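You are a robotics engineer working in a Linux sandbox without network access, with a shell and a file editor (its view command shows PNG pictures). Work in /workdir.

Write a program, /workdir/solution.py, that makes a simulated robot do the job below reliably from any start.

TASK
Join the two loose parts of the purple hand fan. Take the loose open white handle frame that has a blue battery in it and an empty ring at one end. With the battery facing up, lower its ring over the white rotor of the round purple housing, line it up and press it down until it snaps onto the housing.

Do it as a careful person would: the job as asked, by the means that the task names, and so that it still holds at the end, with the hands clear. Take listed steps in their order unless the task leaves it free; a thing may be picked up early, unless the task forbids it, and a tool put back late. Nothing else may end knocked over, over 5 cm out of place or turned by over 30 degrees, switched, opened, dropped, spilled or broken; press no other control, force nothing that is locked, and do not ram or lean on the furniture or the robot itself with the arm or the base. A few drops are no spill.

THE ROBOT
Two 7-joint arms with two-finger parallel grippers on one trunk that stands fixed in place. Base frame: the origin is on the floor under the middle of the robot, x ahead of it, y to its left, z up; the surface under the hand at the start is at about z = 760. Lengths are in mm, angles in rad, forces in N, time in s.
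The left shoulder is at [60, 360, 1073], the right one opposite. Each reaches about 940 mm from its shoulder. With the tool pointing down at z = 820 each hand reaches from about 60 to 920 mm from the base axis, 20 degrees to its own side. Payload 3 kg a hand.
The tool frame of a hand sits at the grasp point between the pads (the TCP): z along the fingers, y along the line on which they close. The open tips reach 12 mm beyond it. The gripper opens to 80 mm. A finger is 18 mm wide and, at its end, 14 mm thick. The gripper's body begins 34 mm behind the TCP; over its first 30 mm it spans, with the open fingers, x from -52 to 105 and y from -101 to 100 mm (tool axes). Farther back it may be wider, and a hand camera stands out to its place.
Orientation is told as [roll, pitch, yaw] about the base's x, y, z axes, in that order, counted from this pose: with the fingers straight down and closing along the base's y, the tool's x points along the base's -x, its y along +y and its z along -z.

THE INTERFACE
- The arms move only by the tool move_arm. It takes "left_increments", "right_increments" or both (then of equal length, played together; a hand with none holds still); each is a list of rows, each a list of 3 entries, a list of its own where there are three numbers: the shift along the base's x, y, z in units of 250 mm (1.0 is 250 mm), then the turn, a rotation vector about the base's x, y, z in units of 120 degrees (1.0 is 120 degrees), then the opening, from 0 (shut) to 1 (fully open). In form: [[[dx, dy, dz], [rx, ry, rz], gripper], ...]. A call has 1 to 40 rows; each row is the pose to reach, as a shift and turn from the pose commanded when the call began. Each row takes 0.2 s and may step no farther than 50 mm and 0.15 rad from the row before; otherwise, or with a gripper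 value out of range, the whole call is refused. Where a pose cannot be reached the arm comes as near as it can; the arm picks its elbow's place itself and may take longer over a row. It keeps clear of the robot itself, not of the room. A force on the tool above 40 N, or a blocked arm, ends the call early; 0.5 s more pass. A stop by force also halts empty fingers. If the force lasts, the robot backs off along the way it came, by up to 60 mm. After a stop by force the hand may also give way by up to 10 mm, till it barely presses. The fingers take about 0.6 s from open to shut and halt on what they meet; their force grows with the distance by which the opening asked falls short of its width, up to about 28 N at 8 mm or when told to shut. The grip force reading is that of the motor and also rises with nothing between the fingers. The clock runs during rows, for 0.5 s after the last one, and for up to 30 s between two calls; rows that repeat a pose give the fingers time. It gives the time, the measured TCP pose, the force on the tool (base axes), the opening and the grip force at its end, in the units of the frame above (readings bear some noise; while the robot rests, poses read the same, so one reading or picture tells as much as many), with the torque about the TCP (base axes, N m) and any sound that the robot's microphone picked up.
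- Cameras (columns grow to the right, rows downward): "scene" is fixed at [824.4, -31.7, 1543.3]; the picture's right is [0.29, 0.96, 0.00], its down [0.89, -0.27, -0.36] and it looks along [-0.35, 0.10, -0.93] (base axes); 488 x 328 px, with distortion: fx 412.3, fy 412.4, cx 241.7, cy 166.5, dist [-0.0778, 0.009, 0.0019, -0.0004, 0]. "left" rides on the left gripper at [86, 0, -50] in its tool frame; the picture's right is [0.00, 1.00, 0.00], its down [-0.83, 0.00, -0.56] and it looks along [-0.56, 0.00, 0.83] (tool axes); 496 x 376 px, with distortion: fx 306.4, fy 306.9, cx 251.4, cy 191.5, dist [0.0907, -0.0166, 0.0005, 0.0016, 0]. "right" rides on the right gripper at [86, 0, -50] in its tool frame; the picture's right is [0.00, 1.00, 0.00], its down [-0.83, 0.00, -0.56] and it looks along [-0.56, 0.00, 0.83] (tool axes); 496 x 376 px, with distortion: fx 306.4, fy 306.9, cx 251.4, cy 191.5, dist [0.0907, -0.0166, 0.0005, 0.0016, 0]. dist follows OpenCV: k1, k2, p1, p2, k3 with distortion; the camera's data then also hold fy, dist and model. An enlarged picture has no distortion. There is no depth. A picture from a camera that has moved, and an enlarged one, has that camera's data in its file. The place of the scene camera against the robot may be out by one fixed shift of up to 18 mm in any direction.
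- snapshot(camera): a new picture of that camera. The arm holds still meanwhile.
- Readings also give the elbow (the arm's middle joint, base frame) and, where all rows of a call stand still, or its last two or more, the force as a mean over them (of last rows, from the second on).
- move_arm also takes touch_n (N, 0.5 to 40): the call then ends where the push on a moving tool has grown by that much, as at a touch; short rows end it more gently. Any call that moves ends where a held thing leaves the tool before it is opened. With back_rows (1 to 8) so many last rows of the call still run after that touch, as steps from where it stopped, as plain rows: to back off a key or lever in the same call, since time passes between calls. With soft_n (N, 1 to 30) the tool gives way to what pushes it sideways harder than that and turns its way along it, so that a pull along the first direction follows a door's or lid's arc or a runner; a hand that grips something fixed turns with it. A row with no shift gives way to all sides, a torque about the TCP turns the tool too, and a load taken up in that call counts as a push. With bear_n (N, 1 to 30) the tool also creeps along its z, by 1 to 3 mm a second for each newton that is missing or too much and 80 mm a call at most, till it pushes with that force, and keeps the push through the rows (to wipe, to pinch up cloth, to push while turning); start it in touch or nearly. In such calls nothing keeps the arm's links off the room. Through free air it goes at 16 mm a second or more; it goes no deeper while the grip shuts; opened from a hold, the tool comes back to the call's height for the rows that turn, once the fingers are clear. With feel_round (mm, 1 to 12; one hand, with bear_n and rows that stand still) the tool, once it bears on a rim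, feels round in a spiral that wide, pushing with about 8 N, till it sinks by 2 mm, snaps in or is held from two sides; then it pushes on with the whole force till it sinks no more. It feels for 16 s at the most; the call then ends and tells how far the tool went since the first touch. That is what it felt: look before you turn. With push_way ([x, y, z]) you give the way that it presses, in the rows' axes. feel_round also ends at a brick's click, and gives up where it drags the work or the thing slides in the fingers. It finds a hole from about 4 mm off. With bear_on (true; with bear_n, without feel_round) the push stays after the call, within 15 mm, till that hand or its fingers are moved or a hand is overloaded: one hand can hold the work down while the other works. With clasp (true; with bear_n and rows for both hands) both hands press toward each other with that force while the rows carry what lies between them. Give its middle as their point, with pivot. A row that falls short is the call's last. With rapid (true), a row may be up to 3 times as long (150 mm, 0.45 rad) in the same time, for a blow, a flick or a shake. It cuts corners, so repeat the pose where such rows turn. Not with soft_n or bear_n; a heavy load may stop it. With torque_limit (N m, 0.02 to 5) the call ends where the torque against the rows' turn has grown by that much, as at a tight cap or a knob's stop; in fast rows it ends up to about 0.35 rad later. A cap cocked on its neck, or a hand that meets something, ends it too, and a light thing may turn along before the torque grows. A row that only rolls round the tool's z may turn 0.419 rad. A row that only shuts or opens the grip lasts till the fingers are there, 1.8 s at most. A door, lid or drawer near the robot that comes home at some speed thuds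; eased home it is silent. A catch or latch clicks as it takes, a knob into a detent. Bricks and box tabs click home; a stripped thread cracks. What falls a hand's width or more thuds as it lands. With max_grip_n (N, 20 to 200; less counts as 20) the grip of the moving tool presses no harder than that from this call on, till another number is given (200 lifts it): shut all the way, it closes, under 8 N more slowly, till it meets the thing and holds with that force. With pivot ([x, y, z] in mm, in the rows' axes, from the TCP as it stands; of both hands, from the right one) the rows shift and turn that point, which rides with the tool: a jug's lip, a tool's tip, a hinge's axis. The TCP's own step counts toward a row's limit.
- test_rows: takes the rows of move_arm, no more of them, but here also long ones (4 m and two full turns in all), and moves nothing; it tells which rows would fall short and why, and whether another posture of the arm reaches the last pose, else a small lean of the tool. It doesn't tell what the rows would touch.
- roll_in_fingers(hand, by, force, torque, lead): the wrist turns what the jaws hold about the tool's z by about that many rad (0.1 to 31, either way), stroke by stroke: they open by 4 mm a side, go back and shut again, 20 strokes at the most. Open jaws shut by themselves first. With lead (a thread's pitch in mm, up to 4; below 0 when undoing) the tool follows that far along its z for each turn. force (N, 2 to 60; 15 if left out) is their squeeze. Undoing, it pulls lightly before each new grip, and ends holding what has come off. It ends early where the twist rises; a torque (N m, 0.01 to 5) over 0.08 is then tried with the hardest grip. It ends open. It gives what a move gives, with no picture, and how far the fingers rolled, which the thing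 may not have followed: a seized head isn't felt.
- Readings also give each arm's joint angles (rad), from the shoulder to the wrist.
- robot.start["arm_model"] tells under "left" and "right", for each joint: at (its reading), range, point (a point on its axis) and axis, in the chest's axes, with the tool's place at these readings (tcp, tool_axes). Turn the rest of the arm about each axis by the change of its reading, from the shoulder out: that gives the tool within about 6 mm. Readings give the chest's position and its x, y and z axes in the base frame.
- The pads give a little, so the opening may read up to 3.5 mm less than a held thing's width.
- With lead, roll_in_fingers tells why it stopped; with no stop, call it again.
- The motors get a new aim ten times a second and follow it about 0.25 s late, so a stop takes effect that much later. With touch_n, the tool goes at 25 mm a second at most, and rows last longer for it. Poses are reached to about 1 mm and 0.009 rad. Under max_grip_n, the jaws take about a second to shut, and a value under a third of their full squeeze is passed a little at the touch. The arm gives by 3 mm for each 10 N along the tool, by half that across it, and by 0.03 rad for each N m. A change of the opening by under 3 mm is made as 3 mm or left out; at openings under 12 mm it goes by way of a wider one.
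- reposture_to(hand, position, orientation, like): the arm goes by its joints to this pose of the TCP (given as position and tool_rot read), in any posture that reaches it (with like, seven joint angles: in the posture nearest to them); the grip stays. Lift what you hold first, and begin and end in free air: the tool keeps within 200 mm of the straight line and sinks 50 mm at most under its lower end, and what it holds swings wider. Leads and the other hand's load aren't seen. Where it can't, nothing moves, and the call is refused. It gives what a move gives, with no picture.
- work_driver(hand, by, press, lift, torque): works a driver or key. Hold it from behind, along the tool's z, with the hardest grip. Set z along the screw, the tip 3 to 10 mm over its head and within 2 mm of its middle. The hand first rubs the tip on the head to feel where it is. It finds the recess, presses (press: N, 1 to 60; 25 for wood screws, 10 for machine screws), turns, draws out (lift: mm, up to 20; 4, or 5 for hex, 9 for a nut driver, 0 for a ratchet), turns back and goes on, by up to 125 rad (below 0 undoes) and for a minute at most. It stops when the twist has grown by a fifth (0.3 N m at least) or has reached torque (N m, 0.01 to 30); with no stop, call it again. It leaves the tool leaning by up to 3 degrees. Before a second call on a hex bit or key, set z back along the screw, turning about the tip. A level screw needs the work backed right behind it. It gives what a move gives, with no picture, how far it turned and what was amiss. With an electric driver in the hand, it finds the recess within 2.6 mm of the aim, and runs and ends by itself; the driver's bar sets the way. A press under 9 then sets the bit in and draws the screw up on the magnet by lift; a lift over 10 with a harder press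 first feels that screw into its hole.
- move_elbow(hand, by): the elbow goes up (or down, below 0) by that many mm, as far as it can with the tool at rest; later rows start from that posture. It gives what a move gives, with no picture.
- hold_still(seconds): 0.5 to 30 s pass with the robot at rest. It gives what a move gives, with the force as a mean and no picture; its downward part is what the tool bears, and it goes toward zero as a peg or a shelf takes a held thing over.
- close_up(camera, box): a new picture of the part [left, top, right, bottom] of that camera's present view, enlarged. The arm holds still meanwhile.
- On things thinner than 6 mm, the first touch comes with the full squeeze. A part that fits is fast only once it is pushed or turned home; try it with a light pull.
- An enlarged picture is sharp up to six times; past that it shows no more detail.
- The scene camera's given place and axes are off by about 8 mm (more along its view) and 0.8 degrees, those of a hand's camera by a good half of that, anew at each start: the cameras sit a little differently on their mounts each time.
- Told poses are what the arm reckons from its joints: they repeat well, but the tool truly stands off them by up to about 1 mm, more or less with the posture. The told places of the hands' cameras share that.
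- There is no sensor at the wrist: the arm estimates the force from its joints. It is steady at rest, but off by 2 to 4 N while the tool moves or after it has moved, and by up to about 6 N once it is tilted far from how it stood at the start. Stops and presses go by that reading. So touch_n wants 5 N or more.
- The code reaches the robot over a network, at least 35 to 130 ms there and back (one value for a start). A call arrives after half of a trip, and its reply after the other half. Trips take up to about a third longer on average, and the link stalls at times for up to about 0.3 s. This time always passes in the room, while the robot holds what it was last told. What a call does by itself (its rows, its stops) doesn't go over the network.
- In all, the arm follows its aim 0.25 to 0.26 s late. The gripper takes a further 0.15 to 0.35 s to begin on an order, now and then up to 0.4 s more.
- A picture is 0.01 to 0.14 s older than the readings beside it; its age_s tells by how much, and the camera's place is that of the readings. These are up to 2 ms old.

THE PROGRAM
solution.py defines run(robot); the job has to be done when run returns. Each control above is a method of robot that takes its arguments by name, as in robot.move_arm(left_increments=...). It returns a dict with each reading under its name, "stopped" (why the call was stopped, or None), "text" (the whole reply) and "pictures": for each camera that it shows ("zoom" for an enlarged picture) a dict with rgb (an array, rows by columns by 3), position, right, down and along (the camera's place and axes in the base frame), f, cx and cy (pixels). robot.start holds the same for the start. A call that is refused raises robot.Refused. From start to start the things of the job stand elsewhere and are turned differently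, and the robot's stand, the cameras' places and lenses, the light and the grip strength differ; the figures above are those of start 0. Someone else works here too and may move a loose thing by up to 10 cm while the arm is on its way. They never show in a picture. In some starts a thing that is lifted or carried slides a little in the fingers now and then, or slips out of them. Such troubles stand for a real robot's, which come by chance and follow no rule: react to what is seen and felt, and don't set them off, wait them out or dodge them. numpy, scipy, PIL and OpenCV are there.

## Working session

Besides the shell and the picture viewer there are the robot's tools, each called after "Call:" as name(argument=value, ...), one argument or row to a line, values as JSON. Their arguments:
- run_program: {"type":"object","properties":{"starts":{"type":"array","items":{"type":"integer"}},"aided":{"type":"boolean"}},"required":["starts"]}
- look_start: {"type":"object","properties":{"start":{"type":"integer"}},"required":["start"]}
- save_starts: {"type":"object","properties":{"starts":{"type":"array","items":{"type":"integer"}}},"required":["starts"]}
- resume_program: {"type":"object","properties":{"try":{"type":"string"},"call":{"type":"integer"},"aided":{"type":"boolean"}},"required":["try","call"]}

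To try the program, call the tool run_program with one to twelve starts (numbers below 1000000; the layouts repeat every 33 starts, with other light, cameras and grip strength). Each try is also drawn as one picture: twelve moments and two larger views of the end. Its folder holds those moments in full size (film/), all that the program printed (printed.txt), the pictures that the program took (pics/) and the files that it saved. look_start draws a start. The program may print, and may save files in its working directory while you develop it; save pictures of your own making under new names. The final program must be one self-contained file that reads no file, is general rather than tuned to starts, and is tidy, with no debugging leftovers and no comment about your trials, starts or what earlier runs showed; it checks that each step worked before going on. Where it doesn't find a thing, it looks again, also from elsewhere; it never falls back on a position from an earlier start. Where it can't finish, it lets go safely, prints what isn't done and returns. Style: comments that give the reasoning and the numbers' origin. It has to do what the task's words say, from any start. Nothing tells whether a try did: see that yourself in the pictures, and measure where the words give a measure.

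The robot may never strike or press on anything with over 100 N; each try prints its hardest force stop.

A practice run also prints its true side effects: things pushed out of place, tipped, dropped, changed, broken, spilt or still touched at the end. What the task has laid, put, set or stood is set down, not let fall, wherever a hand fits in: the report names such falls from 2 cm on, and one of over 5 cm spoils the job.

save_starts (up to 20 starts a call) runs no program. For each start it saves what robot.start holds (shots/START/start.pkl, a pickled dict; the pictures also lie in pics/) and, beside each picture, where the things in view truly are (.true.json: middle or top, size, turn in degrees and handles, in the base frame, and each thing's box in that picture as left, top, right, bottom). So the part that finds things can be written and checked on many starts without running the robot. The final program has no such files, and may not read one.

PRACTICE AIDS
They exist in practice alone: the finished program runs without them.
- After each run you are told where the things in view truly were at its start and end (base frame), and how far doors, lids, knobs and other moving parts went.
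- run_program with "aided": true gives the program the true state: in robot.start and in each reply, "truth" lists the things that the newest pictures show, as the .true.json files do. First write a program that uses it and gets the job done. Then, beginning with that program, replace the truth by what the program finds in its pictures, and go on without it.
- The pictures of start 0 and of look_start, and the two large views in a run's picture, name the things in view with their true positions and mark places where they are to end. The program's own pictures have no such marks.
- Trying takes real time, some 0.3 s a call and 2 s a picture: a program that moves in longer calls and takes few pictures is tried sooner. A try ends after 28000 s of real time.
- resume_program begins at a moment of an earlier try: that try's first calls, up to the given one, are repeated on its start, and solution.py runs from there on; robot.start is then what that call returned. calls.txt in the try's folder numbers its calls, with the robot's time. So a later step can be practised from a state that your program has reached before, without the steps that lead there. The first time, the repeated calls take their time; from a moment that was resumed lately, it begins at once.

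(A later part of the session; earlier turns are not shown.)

Call:
run_program(
  starts=[23,20,27,10,32,29,7,8,9,11,12,5],
  aided=true,
)

```text
start 23: the program ran to its end; ended at 135 s after 73 calls; force stops 0; side effects: none; picture: runs/030_start23/film.png
truly, at the start (base frame, mm): motor housing middle [705.0, -83.0, 773.0], turned 151.0 degrees; square hanging loop middle [593.0, -262.0, 761.0], turned 159.0 degrees; fan rotor middle [705.0, -83.0, 793.0], turned to 0.0 degrees (shut 0.0, open 360.0); screw tray middle [709.0, -396.0, 773.0], turned -131.0 degrees; battery cell middle [733.0, 3.0, 772.0], turned -135.0 degrees; motor plug middle [711.0, -22.0, 763.0], turned 139.0 degrees; screw tray middle [634.0, -443.0, 773.0], turned -129.0 degrees; motor lead middle [718.0, -44.0, 775.0]; round hanging loop middle [800.0, -147.0, 769.0], turned -115.0 degrees; cooling plate middle [751.0, -81.0, 762.0], turned 85.0 degrees; handle frame middle [757.0, -22.0, 771.0], turned -135.0 degrees; fan button middle [755.0, -44.0, 768.0], slid to -0.0 (shut 0.0, open 1.0); rear shell middle [879.0, -185.0, 793.0], turned -115.0 degrees; handle frame middle [879.0, -185.0, 781.0], turned -115.0 degrees; fan rotor middle [924.0, -206.0, 796.0], turned to -0.0 degrees (shut 0.0, open 360.0); long carton flap middle [664.0, 336.0, 648.0], turned to 215.6 degrees (shut 0.0, open 180.0)
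truly, at the end (base frame, mm): motor housing middle [706.0, -83.0, 776.0], turned 151.0 degrees; driver bit middle [504.0, -595.0, 778.0], turned to 0.0 degrees (shut 0.0, open 360.0); small screw middle [521.0, -524.0, 761.0], turned -149.0 degrees; small screw middle [521.0, -517.0, 761.0], turned 141.0 degrees; small screw middle [526.0, -507.0, 761.0], turned -124.0 degrees; driver lever middle [413.0, -550.0, 802.0], turned to -0.0 degrees (shut 0.0, open 7.0); screw tray middle [634.0, -443.0, 773.0], turned -129.0 degrees; electric screwdriver middle [405.0, -546.0, 778.0], turned -116.0 degrees; screw tray middle [709.0, -396.0, 773.0], turned -131.0 degrees; air speed tester middle [457.0, -821.0, 778.0], turned -135.0 degrees; rear shell middle [698.0, 587.0, 663.0], turned 135.0 degrees; rear shell middle [676.0, 635.0, 663.0], turned -45.0 degrees; square hanging loop middle [593.0, -262.0, 761.0], turned 159.0 degrees; rear shell middle [772.0, 516.0, 663.0], turned 135.0 degrees; rear shell middle [748.0, 563.0, 663.0], turned -45.0 degrees; rear shell middle [822.0, 493.0, 663.0], turned -44.0 degrees
truly, parts that move: fan rotor turns from 0 (shut) to 360 (open) degrees: 0 at the start, 0 to 0 on the way, 0 at the end; fan button slides from 0 (shut) to 1 (open) mm: -0 at the start, -0 to -0 on the way, -0 at the end; fan rotor turns from 0 (shut) to 360 (open) degrees: -0 at the start, -0 to -0 on the way, -0 at the end; long carton flap turns from 0 (shut) to 180 (open) degrees: 215.6 at the start, 215.6 to 215.6 on the way, 215.6 at the end; fan rotor turns from 0 (shut) to 360 (open) degrees: 0 at the start, -0.4 to 1.1 on the way, 1 at the end; driver bit turns from 0 (shut) to 360 (open) degrees: 0 at the start, 0 to 0 on the way, 0 at the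 end; driver lever turns from 0 (shut) to 7 (open) degrees: -0 at the start, -0 to -0 on the way, -0 at the end
Trouble: the frame has been moved.
The frame is snapped onto the housing.

start 20: the program ran to its end; ended at 219 s after 125 calls; force stops 0; side effects: none; picture: runs/030_start20/film.png
truly, at the start (base frame, mm): motor housing middle [586.0, 186.0, 773.0], turned -95.0 degrees; direction slide middle [572.0, -67.0, 799.0], slid to 0.0 (shut 0.0, open 6.0); driver lever middle [631.0, -47.0, 802.0], turned to -0.0 degrees (shut 0.0, open 7.0); electric screwdriver middle [622.0, -50.0, 778.0], turned -71.0 degrees; motor plug middle [528.0, 167.0, 763.0], turned -107.0 degrees; motor lead middle [545.0, 182.0, 775.0]; fan rotor middle [586.0, 186.0, 793.0], turned to 0.0 degrees (shut 0.0, open 360.0); battery cell middle [466.0, 570.0, 772.0], turned -90.0 degrees; driver bit middle [727.0, -15.0, 778.0], turned to 0.0 degrees (shut 0.0, open 360.0); cooling plate middle [566.0, 227.0, 762.0], turned -161.0 degrees; rear shell middle [596.0, -224.0, 793.0], turned -86.0 degrees; handle frame middle [596.0, -224.0, 781.0], turned -86.0 degrees; handle frame middle [501.0, 570.0, 771.0], turned -90.0 degrees; fan rotor middle [646.0, -220.0, 796.0], turned to -0.0 degrees (shut 0.0, open 360.0); hand fan middle [648.0, -220.0, 776.0], turned -86.0 degrees; square hanging loop middle [555.0, 284.0, 761.0], turned -156.0 degrees
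truly, at the end (base frame, mm): motor housing middle [585.0, 186.0, 776.0], turned -95.0 degrees; packed fan box middle [575.0, -605.0, 799.0], turned -90.0 degrees; rear shell middle [599.0, -498.0, 779.0], turned -92.0 degrees; box lid middle [575.0, -761.0, 881.0], turned to 100.0 degrees (shut 0.0, open 170.0); round hanging loop middle [620.0, 511.0, 769.0], turned -70.0 degrees; rear shell middle [702.0, 541.0, 793.0], turned -70.0 degrees; fan rotor middle [636.0, -420.0, 796.0], turned to 0.0 degrees (shut 0.0, open 360.0); fan button middle [601.0, -439.0, 780.0], slid to -0.0 (shut 0.0, open 1.0); motor lead middle [602.0, -423.0, 787.0]; handle frame middle [702.0, 541.0, 781.0], turned -70.0 degrees; motor plug middle [593.0, -415.0, 784.0], turned -88.0 degrees; battery cell middle [551.0, -423.0, 777.0], turned -88.0 degrees; handle frame middle [586.0, -422.0, 781.0], turned -88.0 degrees; fan rotor middle [749.0, 558.0, 796.0], turned to -0.0 degrees (shut 0.0, open 360.0); rubber stamp middle [735.0, -585.0, 798.0], turned -90.0 degrees; empty fan box middle [575.0, -715.0, 799.0], turned -90.0 degrees
truly, parts that move: direction slide slides from 0 (shut) to 6 (open) mm: 0 at the start, 0 to 0 on the way, 0 at the end; driver lever turns from 0 (shut) to 7 (open) degrees: -0 at the start, -0 to -0 on the way, -0 at the end; fan rotor turns from 0 (shut) to 360 (open) degrees: 0 at the start, 0 to 0 on the way, 0 at the end; driver bit turns from 0 (shut) to 360 (open) degrees: 0 at the start, 0 to 0 on the way, 0 at the end; fan rotor turns from 0 (shut) to 360 (open) degrees: -0 at the start, -0 to -0 on the way, -0 at the end; fan rotor turns from 0 (shut) to 360 (open) degrees: -0 at the start, -0.3 to -0 on the way, -0.2 at the end; fan rotor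 turns from 0 (shut) to 360 (open) degrees: -0 at the start, -0 to -0 on the way, -0 at the end; fan button slides from 0 (shut) to 1 (open) mm: -0 at the start, -0 to -0 on the way, -0 at the end
Trouble: the left arm was stopped: stopped in row 6 (left hand): the held thing left the tool; the commanded pose is now the measured one.
Trouble: the left arm was stopped: stopped in row 10 (left hand): the held thing left the tool; the commanded pose is now the measured one.
The frame is snapped onto the housing.

start 27: the program ran to its end; ended at 354 s after 165 calls; force stops 0; side effects: none; picture: runs/030_start27/film.png
truly, at the start (base frame, mm): motor housing middle [716.0, -221.0, 773.0], turned -128.0 degrees; small screw middle [550.0, -379.0, 761.0], turned 16.0 degrees; small screw middle [557.0, -402.0, 761.0], turned 36.0 degrees; small screw middle [565.0, -407.0, 761.0], turned -109.0 degrees; small screw middle [560.0, -408.0, 761.0], turned -123.0 degrees; small screw middle [566.0, -416.0, 761.0], turned 71.0 degrees; small screw middle [571.0, -416.0, 761.0], turned 28.0 degrees; small screw middle [541.0, -409.0, 761.0], turned -159.0 degrees; small screw middle [559.0, -417.0, 761.0], turned 50.0 degrees; small screw middle [553.0, -415.0, 761.0], turned -118.0 degrees; small screw middle [573.0, -423.0, 761.0], turned 142.0 degrees; small screw middle [587.0, -421.0, 761.0], turned -94.0 degrees; small screw middle [579.0, -422.0, 761.0], turned -67.0 degrees; small screw middle [562.0, -423.0, 761.0], turned -23.0 degrees; small screw middle [563.0, -427.0, 761.0], turned 150.0 degrees; small screw middle [574.0, -428.0, 761.0], turned -6.0 degrees
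truly, at the end (base frame, mm): motor housing middle [721.0, -221.0, 776.0], turned -130.0 degrees; driver bit middle [574.0, -524.0, 778.0], turned to 0.0 degrees (shut 0.0, open 360.0); driver lever middle [484.0, -479.0, 802.0], turned to -0.0 degrees (shut 0.0, open 7.0); electric screwdriver middle [475.0, -475.0, 778.0], turned -116.0 degrees; small screw middle [591.0, -453.0, 761.0], turned -149.0 degrees; small screw middle [591.0, -447.0, 761.0], turned 141.0 degrees; small screw middle [567.0, -436.0, 761.0], turned -166.0 degrees; small screw middle [597.0, -437.0, 761.0], turned -124.0 degrees; small screw middle [559.0, -437.0, 761.0], turned 126.0 degrees; small screw middle [550.0, -436.0, 761.0], turned -162.0 degrees; small screw middle [581.0, -433.0, 761.0], turned 81.0 degrees; small screw middle [590.0, -432.0, 761.0], turned 91.0 degrees; small screw middle [561.0, -430.0, 761.0], turned -26.0 degrees; small screw middle [574.0, -428.0, 761.0], turned -6.0 degrees; small screw middle [563.0, -427.0, 761.0], turned 150.0 degrees; small screw middle [553.0, -427.0, 761.0], turned 115.0 degrees
truly, parts that move: fan rotor turns from 0 (shut) to 360 (open) degrees: 0 at the start, 0 to 14 on the way, -0 at the end; fan rotor turns from 0 (shut) to 360 (open) degrees: 0 at the start, 0 to 0 on the way, 0 at the end; fan button slides from 0 (shut) to 1 (open) mm: -0 at the start, -0 to -0 on the way, -0 at the end; fan rotor turns from 0 (shut) to 360 (open) degrees: -0 at the start, -0 to -0 on the way, -0 at the end; driver lever turns from 0 (shut) to 7 (open) degrees: -0 at the start, -0 to -0 on the way, -0 at the end; driver bit turns from 0 (shut) to 360 (open) degrees: 0 at the start, 0 to 0 on the way, 0 at the end; long carton flap turns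 from 0 (shut) to 180 (open) degrees: 215.6 at the start, 215.6 to 215.6 on the way, 215.6 at the end; fan rotor turns from 0 (shut) to 360 (open) degrees: -0 at the start, -0 to -0 on the way, -0 at the end
Trouble: the left arm was stopped: stopped in row 7 (left hand): the held thing left the tool; the commanded pose is now the measured one.
Trouble: dropped on purpose.
Trouble: the frame has tipped too far in the fingers.
The frame is snapped onto the housing.

start 10: the program ran to its end; ended at 281 s after 181 calls; force stops 0; side effects: frame tipped; picture: runs/030_start10/film.png
truly, at the start (base frame, mm): motor housing middle [650.0, -162.0, 773.0], turned -43.0 degrees; motor lead middle [627.0, -197.0, 775.0]; small screw middle [514.0, -414.0, 761.0], turned 16.0 degrees; motor plug middle [628.0, -220.0, 763.0], turned -57.0 degrees; square hanging loop middle [629.0, -226.0, 761.0], turned 159.0 degrees; fan rotor middle [650.0, -162.0, 793.0], turned to 0.0 degrees (shut 0.0, open 360.0); small screw middle [521.0, -438.0, 761.0], turned 36.0 degrees; battery cell middle [768.0, 38.0, 772.0], turned -135.0 degrees; small screw middle [505.0, -445.0, 761.0], turned -159.0 degrees; small screw middle [529.0, -442.0, 761.0], turned -109.0 degrees; small screw middle [525.0, -444.0, 761.0], turned -123.0 degrees; cooling plate middle [605.0, -152.0, 762.0], turned -109.0 degrees; small screw middle [518.0, -451.0, 761.0], turned -118.0 degrees; small screw middle [530.0, -451.0, 761.0], turned 71.0 degrees; small screw middle [523.0, -453.0, 761.0], turned 50.0 degrees; small screw middle [536.0, -452.0, 761.0], turned 28.0 degrees
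truly, at the end (base frame, mm): motor housing middle [651.0, -161.0, 773.0], turned -42.0 degrees; driver bit middle [539.0, -559.0, 778.0], turned to 0.0 degrees (shut 0.0, open 360.0); small screw middle [556.0, -489.0, 761.0], turned -149.0 degrees; small screw middle [556.0, -482.0, 761.0], turned 141.0 degrees; small screw middle [561.0, -472.0, 761.0], turned -124.0 degrees; small screw middle [554.0, -468.0, 761.0], turned 91.0 degrees; small screw middle [545.0, -469.0, 761.0], turned 81.0 degrees; small screw middle [532.0, -471.0, 761.0], turned -166.0 degrees; small screw middle [538.0, -464.0, 761.0], turned -6.0 degrees; small screw middle [552.0, -456.0, 761.0], turned -94.0 degrees; small screw middle [544.0, -457.0, 761.0], turned -67.0 degrees; small screw middle [537.0, -458.0, 761.0], turned 142.0 degrees; small screw middle [536.0, -452.0, 761.0], turned 28.0 degrees; electric screwdriver middle [440.0, -510.0, 778.0], turned -116.0 degrees; screw tray middle [670.0, -408.0, 773.0], turned -129.0 degrees; air speed tester middle [492.0, -786.0, 778.0], turned -135.0 degrees
truly, parts that move: fan rotor turns from 0 (shut) to 360 (open) degrees: 0 at the start, 0 to 118.2 on the way, 118.2 at the end; fan rotor turns from 0 (shut) to 360 (open) degrees: 0 at the start, 0 to 0 on the way, 0 at the end; fan button slides from 0 (shut) to 1 (open) mm: -0 at the start, -0 to -0 on the way, -0 at the end; fan rotor turns from 0 (shut) to 360 (open) degrees: -0 at the start, -0 to -0 on the way, -0 at the end; long carton flap turns from 0 (shut) to 180 (open) degrees: 215.6 at the start, 215.6 to 215.6 on the way, 215.6 at the end; outer carton flap turns from 0 (shut) to 180 (open) degrees: 213.6 at the start, 213.6 to 213.6 on the way, 213.6 at the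 end; direction slide slides from 0 (shut) to 6 (open) mm: 0 at the start, 0 to 0 on the way, 0 at the end; driver lever turns from 0 (shut) to 7 (open) degrees: -0 at the start, -0 to -0 on the way, -0 at the end
Trouble: the left arm was stopped: stopped in row 11 (left hand): the held thing left the tool; the commanded pose is now the measured one.
Trouble: the right arm was stopped: stopped in row 5 (right hand): the held thing left the tool; the commanded pose is now the measured one.
Trouble: dropped on purpose.
Giving up: the frame was not found lying with its battery up.
Not done: the frame is not snapped onto the housing.

start 32: the program ran to its end; ended at 123 s after 76 calls; force stops 0; side effects: none; picture: runs/030_start32/film.png
truly, at the start (base frame, mm): motor housing middle [494.0, 279.0, 773.0], turned -18.0 degrees; battery cell middle [466.0, 520.0, 772.0], turned -90.0 degrees; handle frame middle [501.0, 520.0, 771.0], turned -90.0 degrees; motor lead middle [489.0, 238.0, 775.0]; motor plug middle [500.0, 218.0, 763.0], turned -30.0 degrees; direction slide middle [572.0, -117.0, 799.0], slid to 0.0 (shut 0.0, open 6.0); fan rotor middle [494.0, 279.0, 793.0], turned to 0.0 degrees (shut 0.0, open 360.0); driver lever middle [631.0, -97.0, 802.0], turned to -0.0 degrees (shut 0.0, open 7.0); square hanging loop middle [555.0, 234.0, 761.0], turned -156.0 degrees; cooling plate lead middle [463.0, 271.0, 766.0]; cooling plate middle [449.0, 269.0, 762.0], turned -84.0 degrees; electric screwdriver middle [622.0, -100.0, 778.0], turned -71.0 degrees; round hanging loop middle [620.0, 461.0, 769.0], turned -70.0 degrees; screw tray middle [712.0, 135.0, 773.0], turned -84.0 degrees; driver bit middle [727.0, -65.0,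 778.0], turned to 0.0 degrees (shut 0.0, open 360.0); handle frame middle [702.0, 491.0, 781.0], turned -70.0 degrees
truly, at the end (base frame, mm): motor housing middle [494.0, 279.0, 773.0], turned -18.0 degrees; rear shell middle [599.0, -548.0, 779.0], turned -92.0 degrees; fan rotor middle [636.0, -470.0, 796.0], turned to 0.0 degrees (shut 0.0, open 360.0); packed fan box middle [575.0, -655.0, 799.0], turned -90.0 degrees; motor lead middle [602.0, -473.0, 787.0]; fan button middle [601.0, -489.0, 780.0], slid to -0.0 (shut 0.0, open 1.0); motor plug middle [593.0, -465.0, 784.0], turned -88.0 degrees; battery cell middle [551.0, -473.0, 777.0], turned -88.0 degrees; handle frame middle [586.0, -472.0, 781.0], turned -88.0 degrees; rear shell middle [702.0, 491.0, 793.0], turned -70.0 degrees; open hand fan middle [638.0, -470.0, 776.0], turned -88.0 degrees; round hanging loop middle [620.0, 461.0, 769.0], turned -70.0 degrees; handle frame middle [702.0, 491.0, 781.0], turned -70.0 degrees; rear shell middle [586.0, -367.0, 793.0], turned -93.0 degrees; fan rotor middle [749.0, 508.0, 796.0], turned to -0.0 degrees (shut 0.0, open 360.0); fan button middle [599.0, -385.0, 780.0], slid to -0.0 (shut 0.0, open 1.0)
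truly, parts that move: direction slide slides from 0 (shut) to 6 (open) mm: 0 at the start, 0 to 0 on the way, 0 at the end; fan rotor turns from 0 (shut) to 360 (open) degrees: 0 at the start, 0 to 0 on the way, 0 at the end; driver lever turns from 0 (shut) to 7 (open) degrees: -0 at the start, -0 to -0 on the way, -0 at the end; driver bit turns from 0 (shut) to 360 (open) degrees: 0 at the start, 0 to 0 on the way, 0 at the end; fan rotor turns from 0 (shut) to 360 (open) degrees: 0 at the start, 0 to 0 on the way, 0 at the end; fan rotor turns from 0 (shut) to 360 (open) degrees: -0 at the start, -0 to -0 on the way, -0 at the end; long carton flap turns from 0 (shut) to 180 (open) degrees: 215.6 at the start, 215.6 to 215.6 on the way, 215.6 at the end; fan button slides from 0 (shut) to 1 (open) mm: -0 at the start, -0 to -0 on the way, -0 at the end
Trouble: the left arm was stopped: stopped in row 7 (left hand): the held thing left the tool; the commanded pose is now the measured one.
Trouble: the left arm was stopped: stopped in row 12 (left hand): the held thing left the tool; the commanded pose is now the measured one.
Giving up: the frame cannot be brought into reach of the hand that has to set it.
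Not done: the frame is not snapped onto the housing.

start 29: the program ran to its end; ended at 179 s after 87 calls; force stops 0; side effects: none; picture: runs/030_start29/film.png
truly, at the start (base frame, mm): motor housing middle [644.0, -134.0, 773.0], turned 166.0 degrees; square hanging loop middle [593.0, -262.0, 761.0], turned 159.0 degrees; fan rotor middle [644.0, -134.0, 793.0], turned to 0.0 degrees (shut 0.0, open 360.0); motor lead middle [646.0, -93.0, 775.0]; small screw middle [479.0, -450.0, 761.0], turned 16.0 degrees; motor plug middle [633.0, -74.0, 763.0], turned 154.0 degrees; small screw middle [486.0, -473.0, 761.0], turned 36.0 degrees; cooling plate middle [687.0, -121.0, 762.0], turned 100.0 degrees; small screw middle [494.0, -477.0, 761.0], turned -109.0 degrees; small screw middle [490.0, -479.0, 761.0], turned -123.0 degrees; small screw middle [500.0, -487.0, 761.0], turned 28.0 degrees; screw tray middle [634.0, -443.0, 773.0], turned -129.0 degrees; battery cell middle [733.0, 3.0, 772.0], turned -135.0 degrees; screw tray middle [709.0, -396.0, 773.0], turned -131.0 degrees; driver lever middle [413.0, -550.0, 802.0], turned to -0.0 degrees (shut 0.0, open 7.0); handle frame middle [757.0, -22.0, 771.0], turned -135.0 degrees
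truly, at the end (base frame, mm): motor housing middle [642.0, -124.0, 776.0], turned 145.0 degrees; driver bit middle [504.0, -595.0, 778.0], turned to 0.0 degrees (shut 0.0, open 360.0); small screw middle [521.0, -524.0, 761.0], turned -149.0 degrees; small screw middle [521.0, -517.0, 761.0], turned 141.0 degrees; small screw middle [526.0, -507.0, 761.0], turned -124.0 degrees; small screw middle [519.0, -503.0, 761.0], turned 91.0 degrees; driver lever middle [413.0, -550.0, 802.0], turned to -0.0 degrees (shut 0.0, open 7.0); screw tray middle [634.0, -443.0, 773.0], turned -129.0 degrees; electric screwdriver middle [405.0, -546.0, 778.0], turned -116.0 degrees; screw tray middle [709.0, -396.0, 773.0], turned -131.0 degrees; air speed tester middle [457.0, -821.0, 778.0], turned -135.0 degrees; square hanging loop middle [593.0, -262.0, 761.0], turned 159.0 degrees; long carton flap middle [664.0, 336.0, 648.0], turned to 215.6 degrees (shut 0.0, open 180.0)
truly, parts that move: fan rotor turns from 0 (shut) to 360 (open) degrees: 0 at the start, 0 to 0.1 on the way, 0 at the end; driver lever turns from 0 (shut) to 7 (open) degrees: -0 at the start, -0 to -0 on the way, -0 at the end; fan rotor turns from 0 (shut) to 360 (open) degrees: 0 at the start, 0 to 0 on the way, 0 at the end; fan button slides from 0 (shut) to 1 (open) mm: -0 at the start, -0 to -0 on the way, -0 at the end; fan rotor turns from 0 (shut) to 360 (open) degrees: -0 at the start, -0 to -0 on the way, -0 at the end; driver bit turns from 0 (shut) to 360 (open) degrees: 0 at the start, 0 to 0 on the way, 0 at the end; long carton flap turns from 0 (shut) to 180 (open) degrees: 215.6 at the start, 215.6 to 215.6 on the way, 215.6 at the end; outer carton flap turns from 0 (shut) to 180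 (open) degrees: 213.6 at the start, 213.6 to 213.6 on the way, 213.6 at the end
Trouble: the housing has been moved.
The frame is snapped onto the housing.

start 7: the program ran to its end; ended at 393 s after 135 calls; force stops 2, the hardest at 40 N; side effects: none; picture: runs/030_start7/film.png
truly, at the start (base frame, mm): motor housing middle [572.0, -194.0, 773.0], turned -41.0 degrees; fan rotor middle [572.0, -194.0, 793.0], turned to -0.0 degrees (shut 0.0, open 360.0); motor lead middle [551.0, -230.0, 775.0]; motor plug middle [554.0, -253.0, 763.0], turned -53.0 degrees; square hanging loop middle [629.0, -226.0, 761.0], turned 159.0 degrees; cooling plate lead middle [540.0, -189.0, 766.0]; screw tray middle [670.0, -408.0, 773.0], turned -129.0 degrees; small screw middle [515.0, -414.0, 761.0], turned 16.0 degrees; cooling plate middle [527.0, -186.0, 762.0], turned -107.0 degrees; small screw middle [521.0, -438.0, 761.0], turned 36.0 degrees; small screw middle [529.0, -442.0, 761.0], turned -109.0 degrees; small screw middle [525.0, -444.0, 761.0], turned -123.0 degrees; small screw middle [536.0, -452.0, 761.0], turned 28.0 degrees; small screw middle [530.0, -451.0, 761.0], turned 71.0 degrees; small screw middle [552.0, -456.0, 761.0], turned -94.0 degrees; small screw middle [544.0, -457.0, 761.0], turned -67.0 degrees
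truly, at the end (base frame, mm): motor housing middle [569.0, -209.0, 776.0], turned -15.0 degrees; driver bit middle [539.0, -559.0, 778.0], turned to 0.0 degrees (shut 0.0, open 360.0); driver lever middle [448.0, -514.0, 802.0], turned to -0.0 degrees (shut 0.0, open 7.0); small screw middle [556.0, -489.0, 761.0], turned -149.0 degrees; small screw middle [556.0, -482.0, 761.0], turned 141.0 degrees; small screw middle [562.0, -472.0, 761.0], turned -124.0 degrees; small screw middle [554.0, -468.0, 761.0], turned 91.0 degrees; small screw middle [545.0, -469.0, 761.0], turned 81.0 degrees; small screw middle [532.0, -471.0, 761.0], turned -166.0 degrees; small screw middle [538.0, -464.0, 761.0], turned -6.0 degrees; small screw middle [552.0, -456.0, 761.0], turned -94.0 degrees; small screw middle [544.0, -457.0, 761.0], turned -67.0 degrees; small screw middle [537.0, -458.0, 761.0], turned 142.0 degrees; electric screwdriver middle [440.0, -510.0, 778.0], turned -116.0 degrees; screw tray middle [670.0, -408.0, 773.0], turned -129.0 degrees; air speed tester middle [492.0, -786.0, 778.0], turned -135.0 degrees
truly, parts that move: fan rotor turns from 0 (shut) to 360 (open) degrees: -0 at the start, -0 to 51.5 on the way, 51.5 at the end; fan button slides from 0 (shut) to 1 (open) mm: -0 at the start, -0 to -0 on the way, -0 at the end; driver lever turns from 0 (shut) to 7 (open) degrees: -0 at the start, -0 to -0 on the way, -0 at the end; direction slide slides from 0 (shut) to 6 (open) mm: 0 at the start, 0 to 0 on the way, 0 at the end; long carton flap turns from 0 (shut) to 180 (open) degrees: 215.6 at the start, 215.6 to 215.6 on the way, 215.6 at the end; driver bit turns from 0 (shut) to 360 (open) degrees: 0 at the start, 0 to 0 on the way, 0 at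 the end; fan rotor turns from 0 (shut) to 360 (open) degrees: -0 at the start, -0 to -0 on the way, -0 at the end; fan rotor turns from 0 (shut) to 360 (open) degrees: -0 at the start, -0 to -0 on the way, -0 at the end
Trouble: a finger came down on something.
Trouble: a finger came down on something.
The frame is snapped onto the housing.

start 8: the program ran to its end; ended at 268 s after 139 calls; force stops 1, the hardest at 40 N; side effects: none; picture: runs/030_start8/film.png
truly, at the start (base frame, mm): motor housing middle [844.0, -276.0, 773.0], turned -110.0 degrees; rear shell middle [299.0, -615.0, 793.0], turned -131.0 degrees; fan rotor middle [336.0, -648.0, 796.0], turned to -0.0 degrees (shut 0.0, open 360.0); rear shell middle [226.0, -674.0, 793.0], turned -138.0 degrees; fan rotor middle [259.0, -711.0, 796.0], turned to -0.0 degrees (shut 0.0, open 360.0); fan button middle [298.0, -637.0, 780.0], slid to -0.0 (shut 0.0, open 1.0); hand fan middle [338.0, -649.0, 776.0], turned -131.0 degrees; hand fan middle [261.0, -713.0, 776.0], turned -138.0 degrees; handle frame middle [299.0, -615.0, 781.0], turned -131.0 degrees; handle frame middle [226.0, -674.0, 781.0], turned -138.0 degrees; open hand fan middle [190.0, -784.0, 776.0], turned -133.0 degrees; air speed tester middle [492.0, -786.0, 778.0], turned -135.0 degrees; handle frame middle [152.0, -748.0, 781.0], turned -133.0 degrees; driver lever middle [448.0, -514.0, 802.0], turned to -0.0 degrees (shut 0.0, open 7.0); direction slide middle [393.0, -487.0, 799.0], slid to 0.0 (shut 0.0, open 6.0); battery cell middle [126.0, -724.0, 777.0], turned -133.0 degrees
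truly, at the end (base frame, mm): motor housing middle [843.0, -276.0, 776.0], turned -112.0 degrees; driver bit middle [539.0, -559.0, 778.0], turned to 0.0 degrees (shut 0.0, open 360.0); driver lever middle [448.0, -514.0, 802.0], turned to -0.0 degrees (shut 0.0, open 7.0); small screw middle [556.0, -489.0, 761.0], turned -149.0 degrees; small screw middle [556.0, -482.0, 761.0], turned 141.0 degrees; small screw middle [562.0, -472.0, 761.0], turned -124.0 degrees; small screw middle [554.0, -468.0, 761.0], turned 91.0 degrees; small screw middle [545.0, -469.0, 761.0], turned 81.0 degrees; small screw middle [538.0, -464.0, 761.0], turned -6.0 degrees; small screw middle [552.0, -456.0, 761.0], turned -94.0 degrees; small screw middle [544.0, -457.0, 761.0], turned -67.0 degrees; electric screwdriver middle [440.0, -510.0, 778.0], turned -116.0 degrees; screw tray middle [670.0, -408.0, 773.0], turned -129.0 degrees; air speed tester middle [492.0, -786.0, 778.0], turned -135.0 degrees; vane wheel middle [560.0, -800.0, 783.0], turned to 0.0 degrees (shut 0.0, open 360.0); screw tray middle [745.0, -360.0, 773.0], turned -131.0 degrees
truly, parts that move: fan rotor turns from 0 (shut) to 360 (open) degrees: -0 at the start, -0 to -0 on the way, -0 at the end; fan rotor turns from 0 (shut) to 360 (open) degrees: -0 at the start, -0 to -0 on the way, -0 at the end; fan button slides from 0 (shut) to 1 (open) mm: -0 at the start, -0 to -0 on the way, -0 at the end; driver lever turns from 0 (shut) to 7 (open) degrees: -0 at the start, -0 to -0 on the way, -0 at the end; direction slide slides from 0 (shut) to 6 (open) mm: 0 at the start, 0 to 0 on the way, 0 at the end; fan rotor turns from 0 (shut) to 360 (open) degrees: 0 at the start, 0 to 0 on the way, 0 at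 the end; fan rotor turns from 0 (shut) to 360 (open) degrees: -0 at the start, -0 to -0 on the way, -0 at the end; long carton flap turns from 0 (shut) to 180 (open) degrees: 215.6 at the start, 215.6 to 215.6 on the way, 215.6 at the end
Trouble: the left arm was stopped: stopped in row 5 (left hand): the held thing left the tool; the commanded pose is now the measured one.
Trouble: the right arm was stopped: stopped in row 4 (right hand): the held thing left the tool; the commanded pose is now the measured one.
The frame is snapped onto the housing.

start 9: the program ran to its end; ended at 314 s after 160 calls; force stops 0; side effects: none; picture: runs/030_start9/film.png
truly, at the start (base frame, mm): motor housing middle [752.0, -226.0, 773.0], turned -175.0 degrees; small screw middle [479.0, -450.0, 761.0], turned 16.0 degrees; screw tray middle [634.0, -443.0, 773.0], turned -129.0 degrees; battery cell middle [733.0, 3.0, 772.0], turned -135.0 degrees; small screw middle [486.0, -473.0, 761.0], turned 36.0 degrees; small screw middle [494.0, -477.0, 761.0], turned -109.0 degrees; small screw middle [490.0, -479.0, 761.0], turned -123.0 degrees; small screw middle [495.0, -487.0, 761.0], turned 71.0 degrees; small screw middle [517.0, -492.0, 761.0], turned -94.0 degrees; small screw middle [509.0, -493.0, 761.0], turned -67.0 degrees; small screw middle [488.0, -488.0, 761.0], turned 50.0 degrees; small screw middle [502.0, -494.0, 761.0], turned 142.0 degrees; small screw middle [482.0, -486.0, 761.0], turned -118.0 degrees; small screw middle [470.0, -480.0, 761.0], turned -159.0 degrees; small screw middle [491.0, -494.0, 761.0], turned -23.0 degrees; small screw middle [503.0, -499.0, 761.0], turned -6.0 degrees
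truly, at the end (base frame, mm): motor housing middle [755.0, -209.0, 776.0], turned 178.0 degrees; driver bit middle [504.0, -595.0, 778.0], turned to 0.0 degrees (shut 0.0, open 360.0); small screw middle [521.0, -524.0, 761.0], turned -149.0 degrees; small screw middle [521.0, -517.0, 761.0], turned 141.0 degrees; small screw middle [526.0, -507.0, 761.0], turned -124.0 degrees; small screw middle [519.0, -503.0, 761.0], turned 91.0 degrees; screw tray middle [634.0, -443.0, 773.0], turned -129.0 degrees; electric screwdriver middle [405.0, -546.0, 778.0], turned -116.0 degrees; screw tray middle [709.0, -396.0, 773.0], turned -131.0 degrees; air speed tester middle [457.0, -821.0, 778.0], turned -135.0 degrees; rear shell middle [698.0, 587.0, 663.0], turned 135.0 degrees; rear shell middle [676.0, 635.0, 663.0], turned -45.0 degrees; square hanging loop middle [593.0, -262.0, 761.0], turned 159.0 degrees; rear shell middle [772.0, 516.0, 663.0], turned 135.0 degrees; rear shell middle [748.0, 563.0, 663.0], turned -45.0 degrees; rear shell middle [822.0, 493.0, 663.0], turned -44.0 degrees
truly, parts that move: fan rotor turns from 0 (shut) to 360 (open) degrees: 0 at the start, -0.4 to 0 on the way, -0.4 at the end; fan rotor turns from 0 (shut) to 360 (open) degrees: -0 at the start, -0 to -0 on the way, -0 at the end; fan button slides from 0 (shut) to 1 (open) mm: -0 at the start, -0 to -0 on the way, -0 at the end; fan rotor turns from 0 (shut) to 360 (open) degrees: 0.3 at the start, 0.3 to 0.3 on the way, 0.3 at the end; fan rotor turns from 0 (shut) to 360 (open) degrees: 0.3 at the start, -0.6 to 0.3 on the way, -0.6 at the end; fan rotor turns from 0 (shut) to 360 (open) degrees: -0.4 at the start, -0.4 to -0.4 on the way, -0.4 at the end; fan rotor turns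 from 0 (shut) to 360 (open) degrees: 1.8 at the start, 1.8 to 1.8 on the way, 1.8 at the end; fan rotor turns from 0 (shut) to 360 (open) degrees: 1.9 at the start, 1.9 to 2.2 on the way, 2.2 at the end
Trouble: the right arm was stopped: stopped in row 9 (right hand): the held thing left the tool; the commanded pose is now the measured one.
Trouble: the ring did not snap in and has been set anew.
Trouble: the ring is not where the hand should hold it.
The frame is snapped onto the housing.

start 11: the program ran to its end; ended at 173 s after 87 calls; force stops 0; side effects: none; picture: runs/030_start11/film.png
truly, at the start (base frame, mm): motor housing middle [646.0, -333.0, 773.0], turned 130.0 degrees; driver lever middle [484.0, -550.0, 802.0], turned to -0.0 degrees (shut 0.0, open 7.0); fan rotor middle [646.0, -333.0, 793.0], turned to 0.0 degrees (shut 0.0, open 360.0); electric screwdriver middle [475.0, -546.0, 778.0], turned -116.0 degrees; battery cell middle [803.0, 3.0, 772.0], turned -135.0 degrees; driver bit middle [574.0, -595.0, 778.0], turned to 0.0 degrees (shut 0.0, open 360.0); handle frame middle [828.0, -22.0, 771.0], turned -135.0 degrees; screw tray middle [705.0, -443.0, 773.0], turned -129.0 degrees; motor lead middle [672.0, -299.0, 778.0]; fan button middle [826.0, -44.0, 768.0], slid to -0.0 (shut 0.0, open 1.0); cooling plate middle [689.0, -348.0, 762.0], turned 64.0 degrees; motor plug middle [677.0, -284.0, 764.0], turned 102.0 degrees; square hanging loop middle [664.0, -262.0, 761.0], turned 159.0 degrees; screw tray middle [780.0, -396.0, 773.0], turned -131.0 degrees; rear shell middle [334.0, -650.0, 793.0], turned -131.0 degrees; round hanging loop middle [871.0, -147.0, 769.0], turned -115.0 degrees
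truly, at the end (base frame, mm): motor housing middle [647.0, -331.0, 776.0], turned 133.0 degrees; driver lever middle [484.0, -550.0, 802.0], turned to -0.0 degrees (shut 0.0, open 7.0); driver bit middle [574.0, -595.0, 778.0], turned to 0.0 degrees (shut 0.0, open 360.0); small screw middle [567.0, -507.0, 761.0], turned -166.0 degrees; small screw middle [559.0, -507.0, 761.0], turned 126.0 degrees; electric screwdriver middle [475.0, -546.0, 778.0], turned -116.0 degrees; small screw middle [550.0, -507.0, 761.0], turned -162.0 degrees; small screw middle [563.0, -498.0, 761.0], turned 150.0 degrees; small screw middle [571.0, -487.0, 761.0], turned 28.0 degrees; small screw middle [559.0, -488.0, 761.0], turned 50.0 degrees; small screw middle [540.0, -494.0, 761.0], turned 36.0 degrees; small screw middle [553.0, -486.0, 761.0], turned -118.0 degrees; small screw middle [560.0, -479.0, 761.0], turned -123.0 degrees; small screw middle [541.0, -480.0, 761.0], turned -159.0 degrees; small screw middle [557.0, -473.0, 761.0], turned 36.0 degrees; small screw middle [550.0, -450.0, 761.0], turned 16.0 degrees
truly, parts that move: driver lever turns from 0 (shut) to 7 (open) degrees: -0 at the start, -0 to -0 on the way, -0 at the end; fan rotor turns from 0 (shut) to 360 (open) degrees: 0 at the start, -0.6 to 0.9 on the way, 0.9 at the end; driver bit turns from 0 (shut) to 360 (open) degrees: 0 at the start, 0 to 0 on the way, 0 at the end; fan button slides from 0 (shut) to 1 (open) mm: -0 at the start, -0 to -0 on the way, -0 at the end; fan rotor turns from 0 (shut) to 360 (open) degrees: 0 at the start, 0 to 0 on the way, 0 at the end; fan rotor turns from 0 (shut) to 360 (open) degrees: -0 at the start, -0 to -0 on the way, -0 at the end; direction slide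 slides from 0 (shut) to 6 (open) mm: 0 at the start, 0 to 0 on the way, 0 at the end
Trouble: the ring did not snap in and has been set anew.
The frame is snapped onto the housing.

start 12: the program ran to its end; ended at 227 s after 135 calls; force stops 0; side effects: frame tipped; picture: runs/030_start12/film.png
truly, at the start (base frame, mm): motor housing middle [894.0, -229.0, 773.0], turned -85.0 degrees; direction slide middle [428.0, -452.0, 799.0], slid to 0.0 (shut 0.0, open 6.0); driver lever middle [484.0, -479.0, 802.0], turned to -0.0 degrees (shut 0.0, open 7.0); electric screwdriver middle [475.0, -475.0, 778.0], turned -116.0 degrees; square hanging loop middle [664.0, -191.0, 761.0], turned 159.0 degrees; screw tray middle [705.0, -373.0, 773.0], turned -129.0 degrees; driver bit middle [574.0, -524.0, 778.0], turned to 0.0 degrees (shut 0.0, open 360.0); battery cell middle [803.0, 74.0, 772.0], turned -135.0 degrees; handle frame middle [828.0, 49.0, 771.0], turned -135.0 degrees; fan button middle [826.0, 27.0, 768.0], slid to -0.0 (shut 0.0, open 1.0); screw tray middle [780.0, -325.0, 773.0], turned -131.0 degrees; rear shell middle [334.0, -580.0, 793.0], turned -131.0 degrees; handle frame middle [334.0, -580.0, 781.0], turned -131.0 degrees; motor plug middle [840.0, -258.0, 763.0], turned -97.0 degrees; motor lead middle [854.0, -240.0, 775.0]; round hanging loop middle [871.0, -77.0, 769.0], turned -115.0 degrees
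truly, at the end (base frame, mm): motor housing middle [894.0, -229.0, 773.0], turned -85.0 degrees; driver bit middle [574.0, -524.0, 778.0], turned to 0.0 degrees (shut 0.0, open 360.0); driver lever middle [484.0, -479.0, 802.0], turned to -0.0 degrees (shut 0.0, open 7.0); electric screwdriver middle [475.0, -475.0, 778.0], turned -116.0 degrees; small screw middle [591.0, -453.0, 761.0], turned -149.0 degrees; small screw middle [591.0, -447.0, 761.0], turned 141.0 degrees; small screw middle [567.0, -436.0, 761.0], turned -166.0 degrees; small screw middle [597.0, -437.0, 761.0], turned -124.0 degrees; small screw middle [559.0, -437.0, 761.0], turned 126.0 degrees; small screw middle [550.0, -436.0, 761.0], turned -162.0 degrees; small screw middle [581.0, -433.0, 761.0], turned 81.0 degrees; small screw middle [590.0, -432.0, 761.0], turned 91.0 degrees; small screw middle [561.0, -430.0, 761.0], turned -26.0 degrees; small screw middle [574.0, -428.0, 761.0], turned -6.0 degrees; small screw middle [563.0, -427.0, 761.0], turned 150.0 degrees; small screw middle [553.0, -427.0, 761.0], turned 115.0 degrees
truly, parts that move: direction slide slides from 0 (shut) to 6 (open) mm: 0 at the start, 0 to 0 on the way, 0 at the end; driver lever turns from 0 (shut) to 7 (open) degrees: -0 at the start, -0 to -0 on the way, -0 at the end; driver bit turns from 0 (shut) to 360 (open) degrees: 0 at the start, 0 to 0 on the way, 0 at the end; fan button slides from 0 (shut) to 1 (open) mm: -0 at the start, -0 to -0 on the way, -0 at the end; long carton flap turns from 0 (shut) to 180 (open) degrees: 215.6 at the start, 215.6 to 215.6 on the way, 215.6 at the end; fan rotor turns from 0 (shut) to 360 (open) degrees: 0 at the start, 0 to 0 on the way, 0 at the end; fan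 rotor turns from 0 (shut) to 360 (open) degrees: -0 at the start, -0 to -0 on the way, -0 at the end; fan rotor turns from 0 (shut) to 360 (open) degrees: -0 at the start, -0 to -0 on the way, -0 at the end
Trouble: no hand can look there.
Trouble: dropped on purpose.
Giving up: the frame was not found lying with its battery up.
Not done: the frame is not snapped onto the housing.

start 5: the program ran to its end; ended at 329 s after 152 calls; force stops 0; side effects: none; picture: runs/030_start5/film.png
truly, at the start (base frame, mm): motor housing middle [690.0, -170.0, 773.0], turned 32.0 degrees; square hanging loop middle [664.0, -262.0, 761.0], turned 159.0 degrees; small screw middle [550.0, -450.0, 761.0], turned 16.0 degrees; fan rotor middle [690.0, -170.0, 793.0], turned to 0.0 degrees (shut 0.0, open 360.0); cooling plate middle [669.0, -210.0, 762.0], turned -34.0 degrees; small screw middle [557.0, -473.0, 761.0], turned 36.0 degrees; small screw middle [565.0, -477.0, 761.0], turned -109.0 degrees; small screw middle [560.0, -479.0, 761.0], turned -123.0 degrees; small screw middle [541.0, -480.0, 761.0], turned -159.0 degrees; small screw middle [566.0, -487.0, 761.0], turned 71.0 degrees; small screw middle [571.0, -487.0, 761.0], turned 28.0 degrees; motor lead middle [718.0, -200.0, 775.0]; screw tray middle [705.0, -443.0, 773.0], turned -129.0 degrees; small screw middle [559.0, -488.0, 761.0], turned 50.0 degrees; small screw middle [553.0, -486.0, 761.0], turned -118.0 degrees; small screw middle [588.0, -492.0, 761.0], turned -94.0 degrees
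truly, at the end (base frame, mm): motor housing middle [691.0, -170.0, 776.0], turned 33.0 degrees; driver lever middle [484.0, -550.0, 802.0], turned to -0.0 degrees (shut 0.0, open 7.0); driver bit middle [574.0, -595.0, 778.0], turned to 0.0 degrees (shut 0.0, open 360.0); small screw middle [591.0, -524.0, 761.0], turned -149.0 degrees; small screw middle [567.0, -507.0, 761.0], turned -166.0 degrees; small screw middle [559.0, -507.0, 761.0], turned 126.0 degrees; electric screwdriver middle [475.0, -546.0, 778.0], turned -116.0 degrees; small screw middle [550.0, -507.0, 761.0], turned -162.0 degrees; small screw middle [561.0, -501.0, 761.0], turned -26.0 degrees; small screw middle [574.0, -499.0, 761.0], turned -6.0 degrees; small screw middle [563.0, -498.0, 761.0], turned 150.0 degrees; small screw middle [579.0, -493.0, 761.0], turned -67.0 degrees; small screw middle [573.0, -494.0, 761.0], turned 142.0 degrees; small screw middle [562.0, -494.0, 761.0], turned -23.0 degrees; small screw middle [553.0, -497.0, 761.0], turned 115.0 degrees; small screw middle [588.0, -492.0, 761.0], turned -94.0 degrees
truly, parts that move: fan rotor turns from 0 (shut) to 360 (open) degrees: 0 at the start, 0 to 0 on the way, 0 at the end; fan rotor turns from 0 (shut) to 360 (open) degrees: 0 at the start, 0 to 0 on the way, -0 at the end; fan button slides from 0 (shut) to 1 (open) mm: -0 at the start, -0 to -0 on the way, -0 at the end; fan rotor turns from 0 (shut) to 360 (open) degrees: -0 at the start, -0 to -0 on the way, -0 at the end; long carton flap turns from 0 (shut) to 180 (open) degrees: 215.6 at the start, 215.6 to 215.6 on the way, 215.6 at the end; outer carton flap turns from 0 (shut) to 180 (open) degrees: 213.6 at the start, 213.6 to 213.6 on the way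, 213.6 at the end; fan rotor turns from 0 (shut) to 360 (open) degrees: -0.3 at the start, -0.7 to -0.3 on the way, -0.7 at the end; fan rotor turns from 0 (shut) to 360 (open) degrees: -0.6 at the start, -0.6 to -0.6 on the way, -0.6 at the end
Trouble: the frame has been moved.
Trouble: the right arm was stopped: stopped in row 5 (right hand): the held thing left the tool; the commanded pose is now the measured one.
Trouble: the right arm was stopped: stopped in row 7 (right hand): the held thing left the tool; the commanded pose is now the measured one.
The frame is snapped onto the housing.
```

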